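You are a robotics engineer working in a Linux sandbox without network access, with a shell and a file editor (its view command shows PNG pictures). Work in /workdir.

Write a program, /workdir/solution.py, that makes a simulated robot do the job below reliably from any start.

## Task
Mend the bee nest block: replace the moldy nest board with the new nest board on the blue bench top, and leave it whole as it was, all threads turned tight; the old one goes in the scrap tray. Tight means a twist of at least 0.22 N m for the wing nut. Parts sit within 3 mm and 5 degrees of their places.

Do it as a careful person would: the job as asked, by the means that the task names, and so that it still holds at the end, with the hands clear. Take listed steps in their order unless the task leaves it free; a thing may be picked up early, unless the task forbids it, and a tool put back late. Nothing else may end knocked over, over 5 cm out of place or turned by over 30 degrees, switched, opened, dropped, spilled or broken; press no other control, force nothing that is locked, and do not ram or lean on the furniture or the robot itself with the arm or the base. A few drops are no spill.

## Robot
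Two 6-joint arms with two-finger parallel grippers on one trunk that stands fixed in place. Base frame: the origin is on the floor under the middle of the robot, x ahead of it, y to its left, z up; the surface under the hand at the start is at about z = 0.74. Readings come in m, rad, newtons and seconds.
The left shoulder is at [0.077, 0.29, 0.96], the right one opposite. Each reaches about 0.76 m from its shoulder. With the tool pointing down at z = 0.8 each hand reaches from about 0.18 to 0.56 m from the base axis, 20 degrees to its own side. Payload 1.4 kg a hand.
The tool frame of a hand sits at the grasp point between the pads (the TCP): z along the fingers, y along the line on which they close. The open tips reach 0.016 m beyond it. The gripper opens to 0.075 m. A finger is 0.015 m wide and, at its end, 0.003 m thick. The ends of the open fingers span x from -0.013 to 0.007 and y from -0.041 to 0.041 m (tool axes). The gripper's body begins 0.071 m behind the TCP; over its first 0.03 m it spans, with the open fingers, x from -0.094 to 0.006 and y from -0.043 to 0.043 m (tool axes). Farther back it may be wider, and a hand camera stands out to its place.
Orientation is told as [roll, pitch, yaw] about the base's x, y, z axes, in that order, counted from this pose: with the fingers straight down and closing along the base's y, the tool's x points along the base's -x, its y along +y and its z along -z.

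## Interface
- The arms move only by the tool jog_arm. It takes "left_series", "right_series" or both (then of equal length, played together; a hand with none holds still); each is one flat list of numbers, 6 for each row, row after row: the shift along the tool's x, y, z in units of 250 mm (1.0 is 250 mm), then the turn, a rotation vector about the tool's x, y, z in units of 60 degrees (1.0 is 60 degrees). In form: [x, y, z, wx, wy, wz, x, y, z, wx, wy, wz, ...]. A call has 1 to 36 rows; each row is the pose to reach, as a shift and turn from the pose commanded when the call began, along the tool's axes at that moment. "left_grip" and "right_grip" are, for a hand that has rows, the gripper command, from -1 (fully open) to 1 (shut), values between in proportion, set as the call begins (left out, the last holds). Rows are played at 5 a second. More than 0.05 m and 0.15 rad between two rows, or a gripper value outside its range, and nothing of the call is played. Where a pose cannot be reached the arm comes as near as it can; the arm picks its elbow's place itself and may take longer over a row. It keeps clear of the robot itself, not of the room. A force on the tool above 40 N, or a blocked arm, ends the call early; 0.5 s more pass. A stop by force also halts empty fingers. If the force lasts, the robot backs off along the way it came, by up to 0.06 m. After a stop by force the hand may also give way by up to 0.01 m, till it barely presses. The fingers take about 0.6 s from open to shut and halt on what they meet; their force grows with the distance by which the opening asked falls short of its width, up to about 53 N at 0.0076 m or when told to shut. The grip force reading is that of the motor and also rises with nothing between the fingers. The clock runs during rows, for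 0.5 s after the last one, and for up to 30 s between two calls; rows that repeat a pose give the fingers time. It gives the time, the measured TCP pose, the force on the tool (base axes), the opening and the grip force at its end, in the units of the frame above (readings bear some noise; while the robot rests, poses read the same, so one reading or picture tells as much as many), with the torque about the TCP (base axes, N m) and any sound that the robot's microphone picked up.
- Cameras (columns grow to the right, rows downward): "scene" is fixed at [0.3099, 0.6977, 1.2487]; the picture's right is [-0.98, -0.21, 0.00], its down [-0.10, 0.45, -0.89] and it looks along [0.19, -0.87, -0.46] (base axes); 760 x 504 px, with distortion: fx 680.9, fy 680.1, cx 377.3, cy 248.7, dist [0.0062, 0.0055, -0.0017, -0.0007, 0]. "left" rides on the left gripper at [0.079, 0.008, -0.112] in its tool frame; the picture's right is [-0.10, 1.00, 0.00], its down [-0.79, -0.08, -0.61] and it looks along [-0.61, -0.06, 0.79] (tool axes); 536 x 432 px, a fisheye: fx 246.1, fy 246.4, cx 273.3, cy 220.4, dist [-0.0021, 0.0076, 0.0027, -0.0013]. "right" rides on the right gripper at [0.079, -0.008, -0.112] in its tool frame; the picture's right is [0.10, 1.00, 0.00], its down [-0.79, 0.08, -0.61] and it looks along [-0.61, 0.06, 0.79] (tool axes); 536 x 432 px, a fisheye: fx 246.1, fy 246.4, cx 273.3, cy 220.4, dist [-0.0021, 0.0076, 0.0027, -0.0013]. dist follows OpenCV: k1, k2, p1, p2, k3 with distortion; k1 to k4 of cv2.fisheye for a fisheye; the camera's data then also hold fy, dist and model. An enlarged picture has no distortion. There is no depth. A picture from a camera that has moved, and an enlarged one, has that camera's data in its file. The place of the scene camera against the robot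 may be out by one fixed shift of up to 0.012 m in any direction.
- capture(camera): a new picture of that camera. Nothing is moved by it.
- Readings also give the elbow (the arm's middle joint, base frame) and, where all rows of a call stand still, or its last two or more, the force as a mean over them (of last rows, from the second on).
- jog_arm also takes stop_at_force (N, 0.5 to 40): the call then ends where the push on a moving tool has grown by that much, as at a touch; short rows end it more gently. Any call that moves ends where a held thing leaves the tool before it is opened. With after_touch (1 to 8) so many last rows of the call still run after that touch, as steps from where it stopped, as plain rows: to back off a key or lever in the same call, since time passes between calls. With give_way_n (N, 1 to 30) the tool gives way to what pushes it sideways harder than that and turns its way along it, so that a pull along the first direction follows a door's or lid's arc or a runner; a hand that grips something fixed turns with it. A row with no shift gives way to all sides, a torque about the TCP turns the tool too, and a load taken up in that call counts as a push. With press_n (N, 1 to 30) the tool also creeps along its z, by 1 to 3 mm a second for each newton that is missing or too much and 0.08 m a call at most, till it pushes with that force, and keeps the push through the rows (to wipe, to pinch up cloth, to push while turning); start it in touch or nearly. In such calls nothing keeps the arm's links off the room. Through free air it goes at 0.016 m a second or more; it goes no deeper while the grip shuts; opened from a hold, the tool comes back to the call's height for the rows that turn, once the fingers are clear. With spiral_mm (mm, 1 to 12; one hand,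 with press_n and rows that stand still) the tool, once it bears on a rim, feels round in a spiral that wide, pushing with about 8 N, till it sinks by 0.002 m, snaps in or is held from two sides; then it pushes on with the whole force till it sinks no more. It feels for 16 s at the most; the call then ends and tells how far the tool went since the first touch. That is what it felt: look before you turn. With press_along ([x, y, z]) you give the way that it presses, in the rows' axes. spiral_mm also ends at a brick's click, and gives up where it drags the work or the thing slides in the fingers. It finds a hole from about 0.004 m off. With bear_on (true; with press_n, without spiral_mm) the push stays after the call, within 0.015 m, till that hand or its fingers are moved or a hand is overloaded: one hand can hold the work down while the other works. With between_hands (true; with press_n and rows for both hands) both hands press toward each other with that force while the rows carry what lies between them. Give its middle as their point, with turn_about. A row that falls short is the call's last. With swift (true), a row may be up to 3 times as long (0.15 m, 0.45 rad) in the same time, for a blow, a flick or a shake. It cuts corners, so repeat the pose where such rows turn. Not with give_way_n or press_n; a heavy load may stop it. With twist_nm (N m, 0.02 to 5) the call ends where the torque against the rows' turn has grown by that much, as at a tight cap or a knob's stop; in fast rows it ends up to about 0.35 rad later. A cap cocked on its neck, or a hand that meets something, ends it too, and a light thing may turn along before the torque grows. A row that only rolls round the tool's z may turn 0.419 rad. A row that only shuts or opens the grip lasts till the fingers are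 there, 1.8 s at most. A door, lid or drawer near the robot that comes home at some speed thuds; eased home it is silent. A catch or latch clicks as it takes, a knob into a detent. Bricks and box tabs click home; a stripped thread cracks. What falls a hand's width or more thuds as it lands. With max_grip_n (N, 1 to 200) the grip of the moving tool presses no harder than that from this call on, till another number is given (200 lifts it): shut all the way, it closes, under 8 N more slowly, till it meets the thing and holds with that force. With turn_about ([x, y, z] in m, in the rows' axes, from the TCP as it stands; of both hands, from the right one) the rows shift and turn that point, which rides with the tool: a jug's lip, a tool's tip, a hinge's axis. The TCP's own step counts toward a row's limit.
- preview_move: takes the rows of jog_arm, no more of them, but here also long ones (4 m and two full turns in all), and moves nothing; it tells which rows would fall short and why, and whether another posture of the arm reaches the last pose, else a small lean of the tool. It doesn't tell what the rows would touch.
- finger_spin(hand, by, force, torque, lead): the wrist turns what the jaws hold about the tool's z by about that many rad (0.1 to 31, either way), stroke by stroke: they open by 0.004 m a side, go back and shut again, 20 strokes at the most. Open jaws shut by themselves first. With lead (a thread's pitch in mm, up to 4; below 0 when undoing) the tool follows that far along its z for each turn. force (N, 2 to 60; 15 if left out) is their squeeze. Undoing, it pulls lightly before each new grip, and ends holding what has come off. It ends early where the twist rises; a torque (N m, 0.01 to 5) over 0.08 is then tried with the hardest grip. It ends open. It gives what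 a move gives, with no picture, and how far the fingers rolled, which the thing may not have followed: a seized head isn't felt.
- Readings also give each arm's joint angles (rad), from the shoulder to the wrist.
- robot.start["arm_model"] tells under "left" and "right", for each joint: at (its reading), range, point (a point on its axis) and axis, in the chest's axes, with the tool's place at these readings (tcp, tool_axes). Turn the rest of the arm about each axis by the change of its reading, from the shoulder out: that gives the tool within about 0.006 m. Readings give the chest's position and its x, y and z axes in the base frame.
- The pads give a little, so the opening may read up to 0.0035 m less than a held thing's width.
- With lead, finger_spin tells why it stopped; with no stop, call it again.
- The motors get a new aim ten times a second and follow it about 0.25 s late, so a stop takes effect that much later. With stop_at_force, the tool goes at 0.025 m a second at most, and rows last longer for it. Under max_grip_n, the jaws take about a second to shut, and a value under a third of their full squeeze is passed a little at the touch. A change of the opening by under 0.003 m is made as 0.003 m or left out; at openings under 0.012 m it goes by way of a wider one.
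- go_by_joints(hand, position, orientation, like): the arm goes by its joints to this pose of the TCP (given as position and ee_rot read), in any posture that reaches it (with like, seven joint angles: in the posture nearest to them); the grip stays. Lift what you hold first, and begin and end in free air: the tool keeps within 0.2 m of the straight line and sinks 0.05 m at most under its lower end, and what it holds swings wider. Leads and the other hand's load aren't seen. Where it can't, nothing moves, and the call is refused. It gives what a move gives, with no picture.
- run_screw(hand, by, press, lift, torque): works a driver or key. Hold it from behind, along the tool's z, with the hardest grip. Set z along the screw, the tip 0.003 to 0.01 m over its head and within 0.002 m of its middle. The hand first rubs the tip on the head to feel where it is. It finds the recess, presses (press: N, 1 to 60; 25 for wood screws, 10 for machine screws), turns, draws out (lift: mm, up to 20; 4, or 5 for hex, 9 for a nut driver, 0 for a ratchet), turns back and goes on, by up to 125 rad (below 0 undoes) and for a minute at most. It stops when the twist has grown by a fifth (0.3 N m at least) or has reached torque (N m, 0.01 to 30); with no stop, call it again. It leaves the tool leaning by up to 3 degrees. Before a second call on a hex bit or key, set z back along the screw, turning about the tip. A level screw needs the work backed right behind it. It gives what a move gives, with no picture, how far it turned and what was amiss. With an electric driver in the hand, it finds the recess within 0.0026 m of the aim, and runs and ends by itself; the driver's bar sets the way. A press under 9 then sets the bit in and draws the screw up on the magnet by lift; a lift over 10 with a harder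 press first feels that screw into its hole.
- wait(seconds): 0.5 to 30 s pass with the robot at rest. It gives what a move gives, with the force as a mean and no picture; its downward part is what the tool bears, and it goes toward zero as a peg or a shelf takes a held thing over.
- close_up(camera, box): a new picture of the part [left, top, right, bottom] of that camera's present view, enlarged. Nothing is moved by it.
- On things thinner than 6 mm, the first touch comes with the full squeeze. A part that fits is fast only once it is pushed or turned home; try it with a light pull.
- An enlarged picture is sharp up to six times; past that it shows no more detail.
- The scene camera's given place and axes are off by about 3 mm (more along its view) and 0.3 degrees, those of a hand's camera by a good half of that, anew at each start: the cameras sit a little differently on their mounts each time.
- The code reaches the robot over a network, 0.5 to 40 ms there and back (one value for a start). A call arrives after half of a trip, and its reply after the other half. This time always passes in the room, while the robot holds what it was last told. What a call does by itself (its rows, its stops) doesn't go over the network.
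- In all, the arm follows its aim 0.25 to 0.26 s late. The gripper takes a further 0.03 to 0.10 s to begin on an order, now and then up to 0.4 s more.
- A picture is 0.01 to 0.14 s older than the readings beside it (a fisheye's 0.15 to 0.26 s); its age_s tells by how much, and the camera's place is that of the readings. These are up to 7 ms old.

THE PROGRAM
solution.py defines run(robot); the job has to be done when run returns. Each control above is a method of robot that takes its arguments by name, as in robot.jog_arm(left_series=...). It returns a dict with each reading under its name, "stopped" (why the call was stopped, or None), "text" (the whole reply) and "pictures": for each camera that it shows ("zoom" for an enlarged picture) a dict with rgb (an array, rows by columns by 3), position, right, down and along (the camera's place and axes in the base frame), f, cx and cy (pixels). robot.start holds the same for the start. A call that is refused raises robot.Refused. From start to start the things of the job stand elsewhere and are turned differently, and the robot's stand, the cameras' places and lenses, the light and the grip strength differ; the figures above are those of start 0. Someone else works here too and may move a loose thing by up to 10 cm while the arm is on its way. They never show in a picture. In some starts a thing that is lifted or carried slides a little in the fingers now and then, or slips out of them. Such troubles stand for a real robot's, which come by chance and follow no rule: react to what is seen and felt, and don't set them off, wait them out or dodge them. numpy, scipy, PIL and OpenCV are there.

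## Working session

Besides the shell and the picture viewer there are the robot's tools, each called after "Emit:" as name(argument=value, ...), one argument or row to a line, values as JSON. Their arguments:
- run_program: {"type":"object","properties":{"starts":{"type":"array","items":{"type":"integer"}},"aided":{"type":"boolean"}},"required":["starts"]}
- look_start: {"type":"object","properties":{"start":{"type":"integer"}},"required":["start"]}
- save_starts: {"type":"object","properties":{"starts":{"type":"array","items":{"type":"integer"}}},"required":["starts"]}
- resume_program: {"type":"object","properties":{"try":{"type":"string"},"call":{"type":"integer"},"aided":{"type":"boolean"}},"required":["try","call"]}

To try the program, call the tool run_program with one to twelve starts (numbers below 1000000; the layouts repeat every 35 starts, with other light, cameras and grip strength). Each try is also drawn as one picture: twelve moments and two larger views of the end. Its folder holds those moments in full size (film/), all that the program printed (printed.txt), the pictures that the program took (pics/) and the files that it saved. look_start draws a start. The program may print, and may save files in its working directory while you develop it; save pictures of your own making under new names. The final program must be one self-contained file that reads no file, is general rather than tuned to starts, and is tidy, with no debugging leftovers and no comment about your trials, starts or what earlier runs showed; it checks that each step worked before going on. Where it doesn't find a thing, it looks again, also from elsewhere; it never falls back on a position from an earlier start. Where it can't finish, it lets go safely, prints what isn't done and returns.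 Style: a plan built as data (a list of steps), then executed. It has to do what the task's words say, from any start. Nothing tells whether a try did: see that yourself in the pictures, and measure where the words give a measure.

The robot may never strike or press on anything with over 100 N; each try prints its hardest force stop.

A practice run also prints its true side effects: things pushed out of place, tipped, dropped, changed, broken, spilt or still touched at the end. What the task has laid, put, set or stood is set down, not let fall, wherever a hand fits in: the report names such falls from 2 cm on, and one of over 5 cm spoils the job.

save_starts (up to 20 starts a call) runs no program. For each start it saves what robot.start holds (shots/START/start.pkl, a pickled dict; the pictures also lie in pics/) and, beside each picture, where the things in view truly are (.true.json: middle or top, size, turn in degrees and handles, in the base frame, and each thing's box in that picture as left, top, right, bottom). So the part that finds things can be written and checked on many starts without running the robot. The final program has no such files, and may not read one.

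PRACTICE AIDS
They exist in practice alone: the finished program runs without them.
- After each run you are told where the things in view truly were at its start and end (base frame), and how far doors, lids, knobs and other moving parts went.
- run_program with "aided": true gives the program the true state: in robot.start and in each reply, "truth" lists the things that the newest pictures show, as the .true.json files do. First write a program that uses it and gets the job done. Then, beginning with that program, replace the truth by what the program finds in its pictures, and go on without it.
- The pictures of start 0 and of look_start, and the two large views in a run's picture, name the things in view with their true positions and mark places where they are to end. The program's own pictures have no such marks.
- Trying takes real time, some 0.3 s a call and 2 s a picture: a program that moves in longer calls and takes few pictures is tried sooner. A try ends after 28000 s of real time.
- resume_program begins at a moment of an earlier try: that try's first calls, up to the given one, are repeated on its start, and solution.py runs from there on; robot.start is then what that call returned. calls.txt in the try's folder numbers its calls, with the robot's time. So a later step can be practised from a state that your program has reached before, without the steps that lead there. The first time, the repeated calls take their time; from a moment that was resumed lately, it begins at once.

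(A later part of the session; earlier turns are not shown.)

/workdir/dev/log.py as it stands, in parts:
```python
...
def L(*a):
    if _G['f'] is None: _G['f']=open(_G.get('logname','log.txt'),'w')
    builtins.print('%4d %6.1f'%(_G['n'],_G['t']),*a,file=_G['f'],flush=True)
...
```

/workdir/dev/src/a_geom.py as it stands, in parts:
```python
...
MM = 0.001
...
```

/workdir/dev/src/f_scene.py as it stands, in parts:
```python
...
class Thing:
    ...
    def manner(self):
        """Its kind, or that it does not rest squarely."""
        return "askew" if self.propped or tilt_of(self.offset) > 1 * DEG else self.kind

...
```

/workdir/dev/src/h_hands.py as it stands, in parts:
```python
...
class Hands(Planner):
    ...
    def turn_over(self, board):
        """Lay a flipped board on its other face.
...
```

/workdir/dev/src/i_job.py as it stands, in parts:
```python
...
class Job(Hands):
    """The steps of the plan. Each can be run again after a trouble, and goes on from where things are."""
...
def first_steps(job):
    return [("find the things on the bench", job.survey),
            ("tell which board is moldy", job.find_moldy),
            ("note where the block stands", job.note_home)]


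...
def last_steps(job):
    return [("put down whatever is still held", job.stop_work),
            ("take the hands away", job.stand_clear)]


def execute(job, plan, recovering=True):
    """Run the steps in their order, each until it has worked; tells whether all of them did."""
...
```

```bash
cd /workdir/dev; cat src/g_plan.py; cat src/e_bench.py
```

```text
# ---------------------------------------------------------------- choosing grasps, places and paths

PINCH = 12 * MM
PINCH_HEIGHT = 8 * MM
SWEEP = 98 * DEG
NARROW = NUT[0] + 16 * MM
BERTHS = (10 * MM, 3 * MM)  # round the hand: as a rule, and where a part cannot be had otherwise
NO_WAY = (-1, None, None, None)


def hand_over(T, lean=0.0, back=0.0):
    """The tool's pose with the fingers pinching at T, `back` of it toward the camera, and leaning that way."""
    return T @ pose((-back, 0, 0), (0, -lean, 0)) @ pose(turn=TOOL_DOWN) @ pose((0, 0, -PINCH))


def grasps_of(kind):
    """Poses of the tool in a part's frame, what each costs, and which let the camera see the rods' foot."""
    if kind == "toppled":
        ways = np.array([(flip, lean, (np.cos(flip) - lean + 0.14) * 6 * MM)
                         for flip in (0, np.pi) for lean in np.array([9, -15, 22]) * DEG])
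    elif kind == "nut":
        ways = lattice([0, np.pi], np.array([6, 10, 14, 20, 32, -15]) * DEG, [0]).reshape(-1, 3)
    else:
        ways = lattice([0, np.pi], np.array([0, 8, 16, 24]) * DEG, np.array([0, 15, 30, 42]) * MM).reshape(-1, 3)
    _, lean, back = ways.T
    tools = np.array([hand_over(level(0, 0, PINCH_HEIGHT, flip), *way) for flip, *way in ways])
    costs = 0.6 * np.abs(lean - 9 * DEG)
    if kind in ("nut", "toppled"):
        return tools, costs, np.full(len(tools), True)
    sighted = (back > 0.17 * (lean - 9 * DEG)) & (back > 0.1 * (4 * DEG - lean))
    return tools, costs + 5 * np.abs(back - 18 * MM), sighted


def ways_to_turn_over():
    """Grasps at either end of a flipped board and, for each, the tool's arc over the spot where it is to lie."""
    pinch, steepest = 62 * MM, 68 * DEG
    hinge = pose((BOARD[0] / 2, 0, 0))
    points = [carry(hinge @ pose(turn=(0, slant, 0)) @ inv(hinge), [(-pinch, 0, BOARD[2] - PINCH_HEIGHT)])[0]
              for slant in np.linspace(steepest, 0, 25)]
    grasps, arcs = [], []
    for end, flip, lean in itertools.product((0, np.pi), (0, np.pi), np.array([30, 20]) * DEG):
        grasps.append(level(0, 0, 0, end) @ hand_over(level(pinch, 0, PINCH_HEIGHT, flip), -np.cos(flip) * lean))
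        leans = np.cos(flip) * np.linspace(np.pi - steepest - lean, 12 * DEG, len(points))
        arcs.append([hand_over(level(*point, flip), now) for point, now in zip(points, leans)])
    return np.array(grasps), np.array(arcs)


class Planner(Scene):
    """A merit of 1 means ample reach and room, one of 0 that there is none left."""

    def __init__(self, robot):
        super().__init__(robot)
        self.failed_grasps, self.failed_spots, self.meant_pose = [], [], None

    def headroom(self, T, place):
        """How far a part or the fingertips rise from a pose to be clear of the place where it is."""
        return np.maximum(BENCH_Z + ROD_TOP + 16 * MM - T[..., 2, 3], 45 * MM) if place is self.block else 40 * MM

    def merit(self, poses, grasps, place=None, opening=FULL_OPENING, berth=BERTHS[0]):
        """The merit of holding a part, for each arm, grasp and pose; `place` is what it rests on."""
        above = poses.copy()
        above[:, 2, 3] += self.headroom(poses, place)
        tools = np.array([poses, above])[:, None] @ grasps[:, None]
        reach = np.array([arm.slack(tools).min(0) for arm in self.arms]) / 0.15
        hand = hand_points(opening)
        gap, worth = np.full(reach.shape[1:], -1.0), (reach > 0).any(0)
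        points, tips = carry(tools[0][worth], hand), hand[:, 2] > -20 * MM
        around = self.clearance(points, place)
        around = np.where(tips, np.maximum(around, 1.5 * MM + 0.1 * around), around - berth)
        over_bench = points[..., 2] - BENCH_Z + np.where(tips, 15 * MM, -3 * MM)
        gap[worth] = np.minimum(around, over_bench).min(-1).clip(None, 15 * MM)
        for tool in self.failed_grasps:
            gap[worth] -= 12 * MM * (np.abs(points - carry(tool, hand)).max((1, 2)) < 10 * MM)
        return np.minimum(reach, gap / (15 * MM)).clip(-1, 1)

    def ways_to_hold(self, part, threading=False):
        """The grasps of a part where it is now, with the merit and the cost of each for each arm."""
        if part.base in self.arms:
            return inv(part.offset)[None], np.where([[arm is part.base] for arm in self.arms], 1.0, -9.0), np.zeros(1)
        grasps, costs, sighted = grasps_of(part.kind)
        for berth in BERTHS:
            merit = self.merit(part.pose()[None], grasps, part.base, berth=berth)[..., 0]
            if (merit - costs).max() > 0.1:
                break
        keep = (merit > 0).any(0) & (sighted | (not threading))
        return grasps[keep], merit[:, keep], costs[keep]

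    def ways_onward(self, part, targets, place):
        """Like ways_to_hold, for a part at the best of the targets."""
        grasps, costs, sighted = grasps_of(part.kind)
        return grasps, self.merit(targets, grasps, place).max(2) - 9 * (~sighted & (place is self.block)), costs

    def best_transfer(self, part, targets, place):
        """The merit, arm, grasp and target of the best way to take a part to one of the targets."""
        grasps, at_source, costs = self.ways_to_hold(part, place is self.block)
        if not len(grasps):
            return NO_WAY
        merit = np.minimum(at_source[..., None], self.merit(targets, grasps, place))
        a, g, t = np.unravel_index((merit - costs[:, None] - 0.002 * np.arange(len(targets))).argmax(), merit.shape)
        return merit[a, g, t], self.arms[a], grasps[g], targets[t]

    def free_spots(self, part, margin):
        """Poses on the bare bench with a margin round the part, the nearest ones first."""
        ground = footprint(np.maximum(part.size, BOARD[1]))
        cells = GRID[::5, ::5][self.map.room[::5, ::5] > BOARD[1] / 2 + margin / 2]
        for T in self.failed_spots:
            cells = cells[np.linalg.norm(cells - T[:3, 3], axis=1) > 50 * MM]
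        spots = np.array([pose(cell) @ turn for cell in cells for turn in ANY_TURN])
        spots = spots[on_grid(self.map.room, carry(spots, ground)).min(1) > margin / 2]
        place = part.base if isinstance(part.base, Place) and part.base is not self.block else None
        spots = spots[self.clearance(carry(spots, ground + [0, 0, 8 * MM]), place).min(1) > margin]
        return spots[np.argsort(np.linalg.norm(spots[:, :2, 3] - part.pose()[:2, 3], axis=1), kind="stable")]

    def best_spot(self, part, onward=None):
        """Like best_transfer, to a free spot from which the part can be taken again in one of the `onward` ways."""
        grasps, at_source, costs = self.ways_to_hold(part)
        best = NO_WAY
        for margin, worth in ((32 * MM, 1.0), (20 * MM, 0.6)) if len(grasps) else ():
            spots = self.free_spots(part, margin)
            for first in range(0, len(spots), 60):
                some = spots[first:first + 60]
                score = np.minimum(at_source[..., None], self.merit(some, grasps)) - costs[:, None]
                if onward and score.max() > best[0]:
                    later, at_end, later_costs = onward
                    back = np.minimum(at_end[..., None], self.merit(some, later)) - later_costs[:, None]
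                    score = np.minimum(score, back.max((0, 1))) + 0.05 * score
                a, g, t = np.unravel_index(score.argmax(), score.shape)
                far = np.linalg.norm(some[:, :2, 3] - part.pose()[:2, 3], axis=1)
                value = min(score[a, g, t], worth) - 0.5 * far[t]
                if value > best[0] and score[a, g, t] > -0.1:
                    best = (value, self.arms[a], grasps[g], some[t])
                if best[0] > min(worth, at_source.max()) - 0.5 * far[-1] - 0.1:
                    break
        if best[1] is None:
            raise Trouble(f"there is no free spot within reach for {part.name}")
        return best

    def ease(self, part, poses):
        """The merit, less the cost, of the best usual grasp of a standing part at each of these poses."""
        grasps, costs, _ = grasps_of(part.kind)
        return (self.merit(poses, grasps, part.base) - costs[:, None]).max((0, 1))

    def is_hemmed_in(self, part):
        """Whether a loose layer lies or leans where it cannot be taken."""
        if part.kind not in LAYERS or part.base is self.block or part.base in self.arms:
            return False
        if self.is_on_bench(part):
            return self.ease(part, part.pose()[None]) < 0
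        _, merit, costs = self.ways_to_hold(part)
        return part.manner() == "askew" and (merit - costs).max(initial=0) < 0.05

    def best_drag(self, layer):
        """The arm, the pose of its shut fingers over a layer, and a pose to slide it toward.

        The layer may trail the fingers, so it has to be easy to take a little short of that pose too.
        """
        here = level(*layer.pose()[:2, 3], BENCH_Z, yaw_of(layer.pose()))
        shifts = lattice(np.arange(-7, 8), np.arange(-7, 8), [0]).reshape(-1, 3) * 20 * MM
        ways = carry(here, footprint(layer.size) + [0, 0, 8 * MM]) + np.linspace(0, shifts, 6)[:, :, None]
        room = np.minimum(self.clearance(ways, layer.base), on_grid(self.map.room, ways)).min(-1)
        free = (room > room[0].clip(None, 8 * MM) - MM).all(0)
        shifts = shifts[free & (room[-1] >= min(room[-1, free].max(), 0))]
        trailing = shifts * np.maximum(1 - 25 * MM / (np.linalg.norm(shifts, axis=1, keepdims=True) + 1e-9), 0)
        goals, short = (np.array([pose(shift) @ here for shift in some]) for some in (shifts, trailing))
        worth = np.minimum(self.ease(layer, goals), self.ease(layer, short)).clip(None, 0.7) - 2 * distance(goals, here)
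        best = np.argsort(-worth)[:20]
        across_grooves = np.array([90, -90, 65, -65, 115, -115, 40, -40, 140, -140]) * DEG
        touches = np.array([hand_over(level(x * MM, 0, layer.size[2] + 10 * MM, yaw), lean * DEG)
                            for x in (0, -35, 35) for lean in (9, 22, 32) for yaw in across_grooves])
        merit = self.merit(np.array([layer.pose(), *goals[best]]), touches, layer.base, 0)
        merit = np.minimum(merit[..., :1], merit[..., 1:])
        score = np.minimum(merit, worth[best] + 0.2) + 0.1 * worth[best] - 0.0005 * np.arange(len(touches))[:, None]
        a, g, t = np.unravel_index(score.argmax(), score.shape)
        if merit[a, g, t] < -0.2:
            raise Trouble(f"no hand can get at {layer.name}")
        return self.arms[a], touches[g], goals[best[t]]

    def spots_to_turn_over(self, board, arcs):
        """For each arm and arc, the best free spot for it and the merit of that."""
        spots = self.free_spots(board, 25 * MM)
        spots = both_ways(spots[np.random.default_rng(0).permutation(len(spots))[:50]])
        merit = np.stack([self.merit(spots, arc[::6]).min(1) for arc in arcs], 1)
        return spots[merit.argmax(2)], merit.max(2)

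    def best_pinch(self, nut):
        """The merit, arm and grasp for taking a nut from any side, with a clear view and a clear way down."""
        grasps = np.array([hand_over(level(0, 0, PINCH_HEIGHT, yaw * DEG), lean * DEG)
                           for lean in (9, -15, 22, -28, 32, 40) for yaw in range(0, 360, 15)])
        tools, block = nut.pose() @ grasps, self.shape_of(self.foot)[0].at(self.block.pose())
        hidden = block.hides((tools @ self.arms[0].told_mount)[:, :3, 3], nut.corners().mean(0))
        by_roof = carry(raised(tools, SEAT - self.height_of(nut) - 10 * MM), hand_points(NARROW))
        merit = self.merit(nut.pose()[None], grasps, nut.base, NARROW)[..., 0] + 0.15 * grasps[:, 2, 2] ** 2
        merit -= 9 * (hidden | (self.clearance(by_roof, nut.base).min(1) < 4 * MM))
        a, g = np.unravel_index(merit.argmax(), merit.shape)
        return merit[a, g], self.arms[a], grasps[g]

    def best_wrench(self, rod):
        """The merit, arm, grasp and middle heading for turning a nut that sits at this pose."""
        grasps, costs, _ = (ways[:4] for ways in grasps_of("nut"))
        choices = []
        for arm in self.arms:
            middle = arm.chain.bearing(rod)
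            poses = np.array([level(*rod[:3, 3] + [0, 0, rise], middle + turn)
                              for turn in np.linspace(-SWEEP, SWEEP, 7) for rise in (0, 30 * MM)])
            merits = (arm.slack(poses @ grasps[:, None]).min(1) / 0.15).clip(-1, 1.5)
            choices += [(merit - cost, arm, grasp, middle) for merit, cost, grasp in zip(merits, costs, grasps)]
        return max(choices, key=lambda choice: choice[0])

    def work_merit(self, T, stray=None):
        """How well the arms could work on the block if it stood at a pose, and get at a stray nut beside it."""
        nuts = min(self.best_wrench(T @ nut.seat)[0] for nut in self.nuts)
        if stray:
            nuts = min(nuts, gap_to_box(stray.pose()[None, :3, 3], T, FOOT)[0] / 0.09)
        if nuts < 0:
            return nuts
        grasps, costs, sighted = grasps_of("board")
        boards = self.merit((T @ self.new.seat)[None], grasps, self.block)[..., 0] - costs
        return min(nuts, boards[:, sighted].max() + 0.1, boards.max(1).min() + 0.5)

    def best_work_pose(self, stray=None):
        """The pose nearest to the block's own, with a free way to it, at which there is ample reach and room."""
        here = self.block.pose()
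        shifts = lattice(np.arange(-14, 5), np.arange(-10, 11), [0]).reshape(-1, 3) * 10 * MM
        best = (self.work_merit(here, stray) + 0.3, here)
        for shift in shifts[np.argsort(np.linalg.norm(shifts, axis=1), kind="stable")][1:]:
            if best[0] > 0.8:
                break
            way = np.array([pose(shift * share) @ here for share in (0.5, 1)])
            points = carry(way, footprint(FOOT) + [0, 0, 8 * MM])
            if on_grid(self.map.room, points).min() > 8 * MM and self.clearance(points, self.block).min() > 22 * MM:
                best = max(best, (self.work_merit(way[1], stray) - 0.001, way[1]), key=lambda choice: choice[0])
        return best[1]

    def aloft(self, arm, T, height):
        """The posture at or above a height over a pose, drawn in toward the shoulder as far as need be."""
        T = raised(T, max(height - T[2, 3], 0))
        inward = unit((arm.chain.points[0] - T[:3, 3]) * [1, 1, 0])
        poses = np.array([pose(inward * step) @ T for step in np.arange(20) * 10 * MM])
        return arm.chain.inverse(poses[(arm.slack(poses) > 0.03).argmax()])

    def best_trail(self, arm, goal):
        """Postures that lead to a pose, as low as is clear of everything."""
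        start, end = arm.joints(), arm.chain.inverse(goal)
        if arm.slack(goal) < -0.08:
            raise Trouble(f"the {arm.side} arm cannot reach there")
        points = hand_points(arm.opening)
        for thing in self.known():
            if thing.base is arm:
                points = np.vstack([points, carry(thing.offset, footprint(thing.size))])
        best = (-np.inf, None)
        for height in (None, 0.81, 0.85, 0.89, 0.92, 0.95, 0.98):
            stops = [start, *(self.aloft(arm, T, height) for T in (arm.pose(), goal) if height), end]
            if np.isnan(stops).any():
                continue
            trail = np.vstack([np.linspace(a, b, 25) for a, b in zip(stops, stops[1:])])
            tools = arm.chain.forward(trail)
            swept = carry(tools, points)
            gap = np.minimum(self.clearance(swept), swept[..., 2] - BENCH_Z).min(1)
            gone = np.append(0, np.cumsum(strides(tools)))
            wanted = np.minimum(gap[0] + 0.15 * gone, gap[-1] + 0.15 * (gone[-1] - gone)).clip(None, 25 * MM)
            best = max(best, ((gap - wanted).min(), trail), key=lambda choice: choice[0])
            if best[0] > -3 * MM:
                break
        return best[1]

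# ---------------------------------------------------------------- the bench from above

CELL = 4 * MM
GRID = lattice(np.arange(0.08, 0.84, CELL), np.arange(-0.64, 0.64, CELL), [BENCH_Z])[:, :, 0]
HUES = {"roof": 18 * DEG, "board": 56 * DEG, "foot": 56 * DEG, "tray": 78 * DEG}


def on_grid(field, points):
    """The values of a map at these points."""
    cells = np.rint((points[..., :2] - GRID[0, 0, :2]) / CELL).astype(int).clip(0, np.array(field.shape) - 1)
    return field[cells[..., 0], cells[..., 1]]


def tones(colours):
    """Redness, yellowness and brightness, as logarithms."""
    r, g, b = np.moveaxis(np.log(colours + 4), -1, 0)
    return np.stack([r - g, g - b, g], -1)


def likeness(tone, hue, small):
    """From 0 to 1, how well the tones of a map match a hue or, with none, stand out.

    A large thing has to stand out from the bench, a small one from whatever is round it.
    """
    if hue is None:
        around = ndimage.median_filter(np.nan_to_num(tone), (11, 11, 1)) * [small, small, 1]
        return np.clip(np.linalg.norm((tone - around) / [0.1, 0.1, 0.15], axis=2) - 1, 0, 1)
    strength = np.linalg.norm(tone[..., :2], axis=2)
    off = np.abs(np.arctan2(tone[..., 1], tone[..., 0]) - hue)
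    return np.clip((13 * DEG - off) / (5 * DEG), 0, 1) * np.clip((strength - 0.22) / 0.1, 0, 1)


def candidates(tone, size, hue, near=None):
    """Where a rectangle of this size and hue shows in a map of tones, the best and nearest to a pose first."""
    small = size.max() < 50 * MM
    like = likeness(tone, hue, small)
    span = np.arange(-36, 37) * CELL
    patch = lattice(span, span, [0.0])[:, :, 0]
    yaws, scores = np.arange(0, 180, 5) * DEG, []
    for yaw in yaws:
        gap = gap_to_box(patch, level(0, 0, -0.5, yaw), np.append(size[:2], 1))
        inside, around = gap < 0, (gap > 3 * MM) & (gap < 20 * MM)
        scores.append(cv2.filter2D(np.nan_to_num(like, nan=0.35), -1, inside / inside.sum())
                      - cv2.filter2D(np.nan_to_num(like * (4 if small else 1), nan=0.1), -1, around / around.sum()))
    score, yaw = np.max(scores, 0), yaws[np.argmax(scores, 0)]
    if small:
        score *= ndimage.binary_dilation(np.isfinite(like))
    highest = ndimage.maximum_filter(score, int(size[0] / CELL / 2) + 5)
    peaks = np.argwhere((score == highest) & (score > (0.15 if small else 0.33)))
    if near is not None:
        score -= np.linalg.norm(GRID - near[:3, 3], axis=2)
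    return [level(*GRID[cell], yaw[cell]) for cell in sorted(map(tuple, peaks), key=lambda cell: -score[cell])]


class View:
    """A whole picture of a hand's camera, laid out over the bench, which is the bluest wide thing in it."""

    def __init__(self, picture, camera, hand):
        self.picture, self.camera, self.hand = picture, camera, hand
        self.bench = np.zeros(3)
        middle = np.linalg.norm(GRID[..., :2] - carry(camera, [(0, 0, 0.4)])[0, :2], axis=2) < 0.3
        sample = self.plane(0)[middle]
        sample = sample[np.isfinite(sample[:, 0])]
        warmth = sample[:, :2].sum(1)
        self.bench = np.median(sample[warmth <= np.percentile(warmth, 20)], 0)
        for _ in range(3):
            self.bench = np.median(sample[np.linalg.norm(sample[:, :2] - self.bench[:2], axis=1) < 0.07], 0)

    def plane(self, height, cover=Shape()):
        """The tones at this height over each cell, against those of the bench; NaN where unseen."""
        points = GRID + [0, 0, height]
        pixels = self.picture.project(carry(inv(self.camera), points))
        seen = self.picture.covers(pixels)
        seen[seen] = ~(self.hand + cover).hides(points[seen], self.camera[:3, 3])
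        return np.where(seen[..., None], tones(self.picture.colours(pixels)) - self.bench, np.nan)

    def patch(self, cells, height, cover):
        """Like plane, for these cells alone and against their own tones."""
        tone = np.where(cells[..., None], self.plane(height, cover), np.nan)
        return tone - np.nanmedian(tone, (0, 1)) if np.isfinite(tone).any() else tone

    def tops(self):
        """The cells that show nothing but the blue top, and those that show that or the grey one beside it."""
        tone = self.plane(0)
        blue = (np.linalg.norm(tone[..., :2], axis=2) < 0.11) & (tone[..., 2] > -0.9) & (tone[..., 2] < 0.35)
        grey = (np.linalg.norm(tone[..., :2] - 0.12, axis=2) < 0.06) & (tone[..., 2] > -0.5) & (tone[..., 2] < 0.3)
        return ndimage.median_filter(blue, 3), ndimage.median_filter(blue | grey, 3)


class Map:
    """Where the bench is bare, and how high whatever else stands on it can be."""

    STOREY = 20 * MM

    def __init__(self, views, things):
        self.bare, seen = np.zeros((2, *GRID.shape[:2]), bool)
        filled = np.ones(GRID.shape[:2] + (16,), bool)
        for thing in things:
            self.bare |= gap_to_box(GRID, level(*thing.pose()[:2, 3], 0, yaw_of(thing.pose())),
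                                    np.append(thing.size[:2], 1)) < 10 * MM
        known = total(solid(thing.corners()) for thing in things).blank(8 * MM)
        for view in views:
            eye, (blue, plain) = view.camera[:3, 3], view.tops()
            self.bare |= blue
            seen |= plain
            explained = plain | known.hides(GRID.reshape(-1, 3), eye).reshape(plain.shape)
            for k in range(12):
                behind = eye + (GRID - eye) / (1 - k * self.STOREY / (eye[2] - BENCH_Z))
                filled[..., k] &= ~on_grid(explained, behind)
        regions, _ = ndimage.label(ndimage.binary_opening(self.bare, iterations=2))
        self.bare = regions == np.bincount(regions.ravel())[1:].argmax() + 1
        filled &= np.cumsum(self.bare | ndimage.binary_opening(seen, iterations=6), axis=0)[..., None] > 0
        filled = ndimage.binary_opening(np.logical_and.accumulate(filled, axis=2), np.ones((3, 3, 1)))
        self.room = ndimage.distance_transform_edt(self.bare) * CELL
        spacing = (CELL, CELL, self.STOREY)
        self.gaps = (ndimage.distance_transform_edt(~filled, spacing) - ndimage.distance_transform_edt(filled, spacing))

    def gap(self, points):
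        """How far points are from whatever else stands on the bench."""
        storey = (points[..., 2] - BENCH_Z) / self.STOREY - 0.5
        cells = [*np.moveaxis((points[..., :2] - GRID[0, 0, :2]) / CELL, -1, 0), storey]
        return ndimage.map_coordinates(self.gaps, cells, order=1, mode="nearest") + (storey - 15).clip(0) * self.STOREY
```

```bash
cd /workdir/dev; cat src/d_arm.py; cat mk.py
```

```text
# ---------------------------------------------------------------- what is known, and how well

class Belief:
    """A Kalman filter over the errors of both arms and the places of the things."""

    def __init__(self):
        self.mean = np.zeros(0)
        self.covariance = np.zeros((0, 0))

    def add(self, mean, sigma):
        self.mean = np.append(self.mean, mean)
        self.covariance = linalg.block_diag(self.covariance, np.diag(np.square(sigma)))
        return np.arange(len(self.mean) - len(mean), len(self.mean))

    def copy(self, source, target):
        """Make some entries a copy of others, so that later news about the arms corrects both."""
        order = np.arange(len(self.mean))
        order[target] = source
        self.mean, self.covariance = self.mean[order], self.covariance[np.ix_(order, order)]

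    def loosen(self, index, sigma):
        self.covariance[index, index] += np.square(sigma)

    def fade(self, index, keep, sigma):
        """Keep only a share of what is known about these entries."""
        self.mean[index] *= keep
        self.covariance[index] *= keep[:, None]
        self.covariance[:, index] *= keep
        self.loosen(index, sigma * np.sqrt(1 - keep ** 2))

    def linearise(self, index, function, x):
        """A function of some entries at x: its value, its slope and its covariance."""
        value = function(x)
        slope = np.transpose([function(x + 1e-6 * axis) - value for axis in np.eye(len(x))]) / 1e-6
        return value, slope, slope @ self.covariance[np.ix_(index, index)] @ slope.T

    def update(self, index, residual, noise):
        """Draw residual(entries) toward zero, unless that would be too great a surprise."""
        mean = self.mean
        for _ in range(3):
            miss, slope, spread = self.linearise(index, residual, mean[index])
            news = slope @ (mean - self.mean)[index] - miss
            gain = self.covariance[:, index] @ slope.T @ inv(spread + noise)
            mean = self.mean + gain @ news
        if news @ inv(spread + noise) @ news > 45:
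            return False
        self.mean = mean
        self.covariance = self.covariance - gain @ (spread + noise) @ gain.T
        return True


# ---------------------------------------------------------------- moving an arm

FRICTION = np.array([5, 13.5, 7.5, 6, 7, 6]) * 1e-3
SAG = np.array([0, 0, -3, 0, 0, 0]) * 1e-3
PLAY = np.array([2.7, 1.5, 1.3, 1.2, 1.7, 1.1]) * 1e-3
BEND, WOBBLE = 2.5e-3, 1.3e-3
STIFFNESS = np.array([80, 80, 80, 10, 10, 10])
FAST, STEADY, SLOW, CREEP = 36 * MM, 22 * MM, 8 * MM, 3 * MM
BLOCKED = 8 * MM
TOUCH, UP = np.zeros(3), np.array([0, 0, 1.0])


def eased(rows):
    """Shares of a path, one for each row, that start and end gently."""
    count = int(np.ceil(rows)) + 2
    k = np.arange(1, count + 1)
    pace = np.minimum(np.minimum(k, k[::-1]), 3)
    return np.cumsum(pace) / pace.sum()


def strides(poses):
    """The lengths of the steps between poses; a turn counts as it shows a sixth of a metre away."""
    steps = twist(poses[:-1], poses[1:]).reshape(-1, 2, 3)
    return (np.linalg.norm(steps, axis=2) / [1, 6]).max(1)


class Arm(Viewer):
    """An arm, moved by true poses: its joints' offsets, play and friction are learnt and allowed for."""

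    def __init__(self, robot, side, belief):
        super().__init__(robot, side, belief)
        self.side, self.sign = side, 1 if side == "left" else -1
        self.chain = Chain(robot.start, side)
        self.offsets = belief.add(np.zeros(6), np.full(6, 0.03))
        self.bend = belief.add(np.zeros(6), np.full(6, BEND))
        self.wobble = belief.add(np.zeros(6), np.full(6, WOBBLE))
        self.play = belief.add(PLAY, 0.3 * PLAY)
        self.mount = belief.add(np.zeros(6), six(2 * MM, 0.003))
        self.errors = np.concatenate([self.offsets, self.bend, self.wobble, self.play, self.mount])
        self.friction, self.sag, self.lag = FRICTION.copy(), SAG.copy(), np.zeros(6)
        self.motors, self.command, self.partner = self.chain.at, None, None
        self.fingers_found = self.calibrated = False
        self.read(robot.start)
        self.first_pose = self.chain.forward(self.motors)
        self.told_mount = inv(self.first_pose) @ self.whole_view.told_pose

    def read(self, reply):
        """Take in a reply; the joint angles and the pose each make up for the other's rounding."""
        turn = Rotation.from_euler("xyz", reply[self.side + "_ee_rot"]).as_matrix() @ TOOL_DOWN
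        told = pose(reply[self.side + "_position"], turn)
        angles = np.delete(reply[self.side + "_joint angles"], 2)
        self.pass_through(self.chain.approach(angles, told, six(0.18 * MM, 7e-4), np.full(6, 6e-4)))
        self.opening = reply[self.side + "_width"]
        self.twist = reply[self.side + "_wrist_torque"][2]

    def pass_through(self, motors):
        """Each link trails its motor within the gear's play, and grows less well known as it turns."""
        gone = motors - self.motors
        self.lag = np.clip(self.lag + gone / PLAY, -1, 1)
        self.belief.fade(self.bend, np.exp(-np.abs(gone) / 0.8), BEND)
        self.belief.fade(self.wobble, np.exp(-np.abs(gone) / 0.02), WOBBLE)
        self.motors = motors

    def joints(self, errors=None):
        errors = self.belief.mean[self.errors] if errors is None else errors
        offsets, bend, wobble, play, _ = errors.reshape(5, 6)
        return self.motors + offsets + bend + wobble - play * self.lag

    def pose(self):
        return self.chain.forward(self.joints())

    def camera(self, errors=None):
        errors = self.belief.mean[self.errors] if errors is None else errors
        return self.chain.forward(self.joints(errors)) @ self.told_mount @ nudge(errors[-6:])

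    def slack(self, poses):
        return self.chain.slack(self.chain.inverse(poses), self.belief.mean[self.offsets])

    def view(self, picture, motors):
        """A whole picture that was taken at these motor angles, placed by all that is known of the arm by now."""
        tool = self.chain.forward(motors + self.belief.mean[self.offsets])
        return View(picture, tool @ self.told_mount @ nudge(self.belief.mean[self.mount]),
                    hand_shape(FULL_OPENING).blank(2 * MM).at(tool))

    def find_fingers(self):
        """Learn from the open fingers' outline how the camera sits on the hand."""
        picture = self.photo(carry(self.pose(), corners((-0.03, -0.06, -0.04), (0.008, 0.06, 0.016))), 4)
        outline = fingertip_outline(1) + fingertip_outline(-1)
        fit = fit_shape(picture, outline, inv(self.told_mount), six(2 * MM, 0.003))
        return fit is not None and fit.quality > 0.5 and self.belief.update(
            self.mount, lambda x: as_six(inv(self.told_mount @ nudge(x) @ fit.pose)),
            fit.covariance + np.diag(six(0.3 * MM, 0.003) ** 2))

    def anchor(self):
        """Make the pose that is read the commanded one."""
        motors = np.clip(self.motors, *(self.chain.range + [[0.003], [-0.003]]))
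        T = self.chain.forward(motors)
        turn = Rotation.from_matrix(T[:3, :3] @ TOOL_DOWN).as_euler("xyz")
        self.read(self.robot.go_by_joints(hand=self.side, position=T[:3, 3].tolist(), orientation=turn.tolist(),
                                          like=np.insert(motors, 2, 0).tolist()))
        self.command = motors

    def send(self, commands, via=(), **options):
        """Play joint commands as rows of jog_arm; False if they ended at the twist that was asked for."""
        for first in range(0, len(commands), 36):
            if self.command is None:
                self.anchor()
            batch = np.clip(commands[first:first + 36], *(self.chain.range + [[0.003], [-0.003]]))
            rows = as_six(inv(self.chain.forward(self.command)) @ self.chain.forward(batch))
            for before, row in zip(rows[:, 3:], rows[1:, 3:]):
                if before @ row < -4:
                    row -= 2 * np.pi * unit(row)
            steps = np.linalg.norm(np.diff(rows, axis=0, prepend=0).reshape(-1, 2, 3), axis=2)
            swift = {"swift": True} if (steps > [0.049, 0.147]).any() else {}
            series = (rows / six(0.25, 60 * DEG)).ravel().tolist()
            reply = self.robot.jog_arm(**{self.side + "_series": series}, **swift, **options)
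            self.command = batch[-1]
            if reply["stopped"] and f"{self.partner.side} hand" in reply["stopped"]:
                self.partner.read(reply)
                self.partner.command = None
            if reply["stopped"] or "out of reach" in reply["text"]:
                self.read(reply)
                self.command = None
                if "torque" in (reply["stopped"] or "") and "twist_nm" in options:
                    return False
                raise Trouble(f"the {self.side} arm stopped short: {reply['stopped'] or 'out of reach'}")
        for motors in via:
            self.pass_through(motors)
        self.read(reply)
        return True

    def ways(self, path):
        """The direction in which each joint runs at each posture of a path; 0 for one that stays."""
        ways, farthest, since = np.zeros_like(path), self.joints(), np.zeros(6, int)
        for k, posture in enumerate(path):
            for j, gone in enumerate(posture - farthest):
                onward, clear = gone * ways[k, j] > 0, abs(gone) > 1e-3
                if clear and not onward:
                    ways[since[j]:, j] = np.sign(gone)
                if clear or onward:
                    farthest[j], since[j] = posture[j], k + 1
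        return ways

    def follow(self, path, rest=2, push=None, **options):
        """Run through true postures.

        In contact, `push` is the force (base axes) to press with beyond what the path itself causes.
        """
        if np.isnan(path).any():
            raise Trouble(f"the {self.side} arm cannot reach there")
        path = np.vstack([path] + [path[-1]] * rest)
        ways, before = self.ways(path), self.motors
        motors = before + path - self.joints() + (ways - self.lag) * np.abs(ways) * self.belief.mean[self.play]
        commands = motors + self.sag + ways * self.friction
        if push is not None:
            commands += np.einsum("nij,i->nj", self.chain.jacobian(path)[:, :3], push) / STIFFNESS
        if not self.send(commands, motors[:-2 - rest], **options):
            return False
        if push is None:
            short = np.clip(motors[-1] - self.motors, -0.008, 0.008) * (np.abs(self.motors - before) > 0.003)
            self.sag += 0.13 * short
            self.friction = np.clip(self.friction + 0.13 * short * ways[-1], 0.4 * FRICTION, 1.6 * FRICTION)
        return True

    def line(self, goal, pace=SLOW, **options):
        """Move the tool straight to a pose."""
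        start = self.pose()
        way = as_six(inv(start) @ goal)
        shares = eased(strides(np.array([start, goal]))[0] / pace)
        return self.follow(self.chain.inverse([start @ nudge(way * share) for share in shares]), **options)

    def run_along(self, trail, pace, **options):
        """Move along a close sequence of postures."""
        gone = np.append(0, np.cumsum(strides(self.chain.forward(trail)) + 1e-9))
        marks = eased(gone[-1] / pace) * gone[-1]
        return self.follow(np.transpose([np.interp(marks, gone, angles) for angles in trail.T]), **options)

    def settle(self, goal, tolerance, **options):
        """Move on toward a pose, asking a little less each time; False if something keeps the tool from it."""
        for k in range(6):
            if distance(self.pose(), goal) < tolerance * (1 + 0.25 * k):
                break
            self.line(goal, **options)
            if distance(self.pose(), goal) > BLOCKED:
                return False
        return distance(self.pose(), goal) < 3 * tolerance

    def relax(self):
        """Stay here, with no push left in the joints."""
        self.send(np.array([self.motors + self.sag] * 2))

    def grip(self, opening):
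        self.send(np.array([self.motors + self.sag] * 4), **{self.side + "_grip": 1 - 2 * opening / FULL_OPENING})

    def dipped(self, depth):
        """The posture with the tool lowered by the shoulder alone, which is the truest way down."""
        q = self.joints()
        q[1] -= depth / self.chain.jacobian(q)[2, 1]
        return q

    def dip(self, depth):
        self.follow(np.linspace(self.joints(), self.dipped(depth), 4)[1:], push=TOUCH)

#!/usr/bin/env python3
# mk.py [extra files...] -> solution.py
import glob,sys
s=''.join(open(f).read() for f in sorted(glob.glob('/workdir/dev/src/*.py')))
for f in sys.argv[1:]: s+='\n'+open(f).read()
compile(s,'solution.py','exec'); open('/workdir/solution.py','w').write(s); print(len(s.splitlines()),'lines')
```

```bash
cd /workdir/dev; cat > x15.py <<'EOF'
# ---- practice only: turn the new board upside down, then have the program notice it and turn it back
def _flip(job,done):
    if done: return
    f=job.look
    def look(arm,thing,doubt=1*MM,picture=None):
        if thing is job.new and doubt==5*MM: done.append(1)
        return f(arm,thing,doubt,picture)
    job.look=look
    try: job.turn_over(job.new)
    finally: job.look=f
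def _back(job):
    L('## KIND',job.new.kind,job.new.manner())
    if job.new.kind=='flipped': job.turn_over(job.new)
def _run(robot):
    job=Job(robot)
    if not execute(job,first_steps(job)): return
    execute(job,[('flip',_flip,job,[]),('back',_back,job),('aside',job.lay_aside,job.new,None)])
    execute(job,last_steps(job)[1:],False)
ATTEMPTS=5
EOF
python3 mk.py log.py x15.py
```

```text
2425 lines
```

Emit:
run_program(
  starts=[261,264,3],
  aided=true,
)

```text
start 261: the program ran to its end; ended at 77 s after 53 calls; force stops 0; side effects: none; picture: runs/052_start261/film.png
truly, at the start (base frame, m): nest board middle [0.505, 0.135, 0.769], turned -30.0 degrees; nest board middle [0.505, 0.135, 0.784], turned -30.0 degrees; nest board middle [0.605, 0.367, 0.747], turned -86.0 degrees; nest board middle [0.505, 0.135, 0.814], turned -30.0 degrees; nest board middle [0.505, 0.135, 0.829], turned -30.0 degrees; roof board middle [0.505, 0.135, 0.845], turned -30.0 degrees; wing nut middle [0.476, 0.085, 0.862], turned -30.0 degrees; wing nut middle [0.534, 0.185, 0.862], turned -30.0 degrees; moldy nest board middle [0.505, 0.135, 0.799], turned -30.0 degrees; scrap tray top [0.469, -0.144, 0.744], turned -68.0 degrees; nest block foot middle [0.505, 0.135, 0.804], turned -30.0 degrees; scrap tray middle [0.469, -0.144, 0.751], turned -68.0 degrees; escape cone middle [0.37, -0.3, 0.766], turned -90.0 degrees; escape cone middle [0.37, -0.37, 0.766], turned -90.0 degrees
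truly, at the end (base frame, m): nest board middle [0.505, 0.135, 0.769], turned -30.0 degrees; nest board middle [0.505, 0.135, 0.784], turned -30.0 degrees; nest board middle [0.424, 0.244, 0.747], turned 150.0 degrees; nest board middle [0.505, 0.135, 0.814], turned -30.0 degrees; nest board middle [0.505, 0.135, 0.829], turned -30.0 degrees; roof board middle [0.505, 0.135, 0.845], turned -30.0 degrees; wing nut middle [0.476, 0.085, 0.862], turned -30.0 degrees; wing nut middle [0.534, 0.185, 0.862], turned -30.0 degrees; moldy nest board middle [0.505, 0.135, 0.799], turned -30.0 degrees; scrap tray top [0.469, -0.144, 0.744], turned -68.0 degrees; escape cone middle [0.37, -0.37, 0.766], turned -90.0 degrees; escape cone middle [0.37, -0.3, 0.766], turned -90.0 degrees; long batten middle [0.347, -0.685, 0.749], turned -90.0 degrees; long batten middle [0.4, -0.685, 0.749], turned -90.0 degrees; short batten middle [0.557, -0.38, 0.749], turned 0.0 degrees; short batten middle [0.557, -0.327, 0.749], turned 0.0 degrees
53 77s end real 69 s

start 264: the program ran to its end; ended at 75 s after 49 calls; force stops 0; side effects: none; picture: runs/052_start264/film.png
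truly, at the start (base frame, m): nest board middle [0.405, -0.015, 0.769], turned -30.0 degrees; nest board middle [0.405, -0.015, 0.784], turned -30.0 degrees; nest board middle [0.39, 0.189, 0.747], turned 30.0 degrees; nest board middle [0.405, -0.015, 0.814], turned -30.0 degrees; nest board middle [0.405, -0.015, 0.829], turned -30.0 degrees; roof board middle [0.405, -0.015, 0.845], turned -30.0 degrees; wing nut middle [0.376, -0.065, 0.862], turned -30.0 degrees; wing nut middle [0.434, 0.035, 0.862], turned -30.0 degrees; moldy nest board middle [0.405, -0.015, 0.799], turned -30.0 degrees; scrap tray top [0.525, -0.27, 0.744], turned -79.0 degrees; nest block foot middle [0.405, -0.015, 0.804], turned -30.0 degrees; scrap tray middle [0.525, -0.27, 0.751], turned -79.0 degrees; escape cone middle [0.27, -0.45, 0.766], turned -90.0 degrees; leaflet middle [0.699, 0.069, 0.873], turned -90.0 degrees; short batten middle [0.457, -0.477, 0.749], turned 0.0 degrees; escape cone middle [0.27, -0.52, 0.766], turned -90.0 degrees
truly, at the end (base frame, m): 
49 75s end real 66 s

start 3: the program ran to its end; ended at 78 s after 52 calls; force stops 0; side effects: none; picture: runs/052_start3/film.png
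truly, at the start (base frame, m): nest board middle [0.455, 0.135, 0.769], turned -30.0 degrees; nest board middle [0.455, 0.135, 0.784], turned -30.0 degrees; nest board middle [0.436, 0.335, 0.747], turned 127.0 degrees; nest board middle [0.455, 0.135, 0.814], turned -30.0 degrees; nest board middle [0.455, 0.135, 0.829], turned -30.0 degrees; roof board middle [0.455, 0.135, 0.845], turned -30.0 degrees; wing nut middle [0.426, 0.085, 0.862], turned -30.0 degrees; wing nut middle [0.484, 0.185, 0.862], turned -30.0 degrees; moldy nest board middle [0.455, 0.135, 0.799], turned -30.0 degrees; scrap tray top [0.484, -0.138, 0.744], turned -92.0 degrees; nest block foot middle [0.455, 0.135, 0.804], turned -30.0 degrees; scrap tray middle [0.484, -0.138, 0.751], turned -92.0 degrees; escape cone middle [0.32, -0.3, 0.766], turned -90.0 degrees; escape cone middle [0.32, -0.37, 0.766], turned -90.0 degrees
truly, at the end (base frame, m): nest board middle [0.455, 0.135, 0.769], turned -30.0 degrees; nest board middle [0.455, 0.135, 0.784], turned -30.0 degrees; nest board middle [0.305, 0.279, 0.747], turned -169.0 degrees; nest board middle [0.455, 0.135, 0.814], turned -30.0 degrees; nest board middle [0.455, 0.135, 0.829], turned -30.0 degrees; roof board middle [0.455, 0.135, 0.845], turned -30.0 degrees; wing nut middle [0.426, 0.085, 0.862], turned -30.0 degrees; wing nut middle [0.484, 0.185, 0.862], turned -30.0 degrees; moldy nest board middle [0.455, 0.135, 0.799], turned -30.0 degrees; scrap tray top [0.484, -0.138, 0.744], turned -92.0 degrees; escape cone middle [0.32, -0.37, 0.766], turned -90.0 degrees; escape cone middle [0.32, -0.3, 0.766], turned -90.0 degrees; long batten middle [0.297, -0.685, 0.749], turned -90.0 degrees; short batten middle [0.507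, -0.38, 0.749], turned 0.0 degrees; long batten middle [0.35, -0.685, 0.749], turned -90.0 degrees; short batten middle [0.507, -0.327, 0.749], turned 0.0 degrees
52 78s end real 67 s
```

```bash
cd /workdir/runs; for s in 261 264 3; do echo == $s; grep "##\|STOP\|EXC\|SOUND\|spot?\|grip\|REFUSED" 052_start$s/log.txt | cut -c1-190; done
```

```text
== 261
   7    7.1  spot? the block left True (492.0 126.0 740.0 | 56.6 t0.0) TRUE d[13.   9.  -0.5] yaw 3 tilt 0
  10    7.1  spot? the new nest board left False  
  11    7.1  spot? the scrap tray left True (439.6 -150.6 740.0 | 18.5 t0.0) 
  14   12.2  spot? the block left True (487.2 136.7 740.0 | 59.4 t0.0) TRUE d[17.8 -1.7 -0.5] yaw 1 tilt 0
  15   12.2  spot? the new nest board left True (588.6 367.4 740.0 | 3.9 t0.0) TRUE d[16.4 -0.4 -0.5] yaw 0 tilt 0
  21   19.1  spot? the block right True (491.5 144.8 740.0 | 60.8 t0.0) TRUE d[13.5 -9.8 -0.5] yaw -1 tilt 0
  24   23.1  spot? the block right True (491.3 142.2 740.0 | 60.7 t0.0) 
  24   23.1 ## done: find the things on the bench
  27   27.2  spot? the block right True (491.4 141.9 740.0 | 60.7 t0.0) TRUE d[13.6 -6.9 -0.5] yaw -1 tilt 0
  29   27.2 ## done: tell which board is moldy
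  32   34.0 ## done: note where the block stands
  39   43.6     grip 0 -> 57.2 F 55.5 moved [ 0.   0.   0.   0.  -0.1 -0. ]
  43   56.6     grip 56 -> 57.7 F 14.5 moved [ 0.1 -0.2  0.1 -0.4 -0.6 -0.3]
  46   64.8     grip 75 -> 74.7 F 0.0 moved [-0.6  0.6  0.   2.1  2.8  0.4]
  49   67.1 ## done: flip
  49   67.1 ## KIND board board
  49   67.1 ## done: back
  49   67.1 ## done: aside
  53   76.7 ## done: take the hands away
  53   76.7 ## end real 69 s
== 264
   7    6.3  spot? the block left True (416.5 -10.2 740.0 | 60.4 t0.0) TRUE d[-11.5  -4.8  -0.5] yaw -0 tilt 0
   8    6.3  spot? the new nest board left True (398.7 193.2 740.0 | 120.8 t0.0) TRUE d[-8.7 -4.2 -0.5] yaw -1 tilt 0
   9    6.3  spot? the scrap tray left True (537.8 -264.2 740.0 | 11.2 t0.0) 
  12   11.1  spot? the block left True (411.0 -11.1 740.0 | 59.5 t0.0) 
  17   17.1  spot? the block right True (411.7 -10.8 740.0 | 59.6 t0.0) TRUE d[-6.7 -4.2 -0.5] yaw 0 tilt 0
  20   20.9  spot? the block right True (415.4 -10.5 740.0 | 60.6 t0.0) 
  20   20.9 ## done: find the things on the bench
  23   25.1  spot? the block right True (415.4 -10.8 740.0 | 60.7 t0.0) TRUE d[-10.4  -4.2  -0.5] yaw -1 tilt 0
  25   25.1 ## done: tell which board is moldy
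  28   32.5 ## done: note where the block stands
  35   42.3     grip 0 -> 57.4 F 51.0 moved [-0.6 -0.4 -0.5 -2.2  1.8 -1.4]
  39   55.5     grip 56 -> 57.9 F 12.2 moved [ 1.   0.   0.5 -0.7 -8.  -0.5]
  42   63.6     grip 75 -> 74.9 F 0.1 moved [-1.7 -0.   0.1 -0.3  6.8  0. ]
  45   66.0 ## done: flip
  45   66.0 ## KIND board board
  45   66.0 ## done: back
  45   66.0 ## done: aside
  49   75.0 ## done: take the hands away
  49   75.0 ## end real 66 s
== 3
   7    7.3  spot? the block left True (455.0 141.8 740.0 | 63.0 t0.0) TRUE d[ 0.  -6.8 -0.5] yaw -3 tilt 0
   8    7.3  spot? the new nest board left True (425.5 340.2 740.0 | 39.6 t0.0) TRUE d[10.5 -5.2 -0.5] yaw -3 tilt 0
   9    7.3  spot? the scrap tray left True (498.9 -130.8 740.0 | 0.9 t0.0) 
  12   12.2  spot? the block left True (451.8 132.9 740.0 | 59.7 t0.0) TRUE d[ 3.2  2.1 -0.5] yaw 0 tilt 0
  17   18.6  spot? the block right True (451.7 132.7 740.0 | 59.7 t0.0) TRUE d[ 3.3  2.3 -0.5] yaw 0 tilt 0
  20   22.0  spot? the block right True (452.1 133.2 740.0 | 59.8 t0.0) 
  20   22.0 ## done: find the things on the bench
  23   26.3  spot? the block right True (452.0 132.9 740.0 | 59.8 t0.0) TRUE d[ 3.   2.1 -0.5] yaw 0 tilt 0
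  27   33.2  spot? the block left True (452.1 133.0 740.0 | 59.8 t0.0) TRUE d[ 2.9  2.  -0.5] yaw 0 tilt 0
  29   33.2 ## done: tell which board is moldy
  31   36.5 ## done: note where the block stands
  38   46.0     grip 0 -> 57.4 F 56.8 moved [ 0.5 -0.1  0.1 -0.3 -2.2 -0. ]
  42   59.3     grip 56 -> 57.8 F 14.2 moved [ 0.4  0.1 -0.2 -1.8  2.4  2.4]
  45   67.4     grip 75 -> 74.6 F 0.1 moved [  2.4   0.3   0.2  -0.4 -11.6   0.3]
  48   69.8 ## done: flip
  48   69.8 ## KIND board board
  48   69.8 ## done: back
  48   69.8 ## done: aside
  52   78.1 ## done: take the hands away
  52   78.1 ## end real 67 s
```

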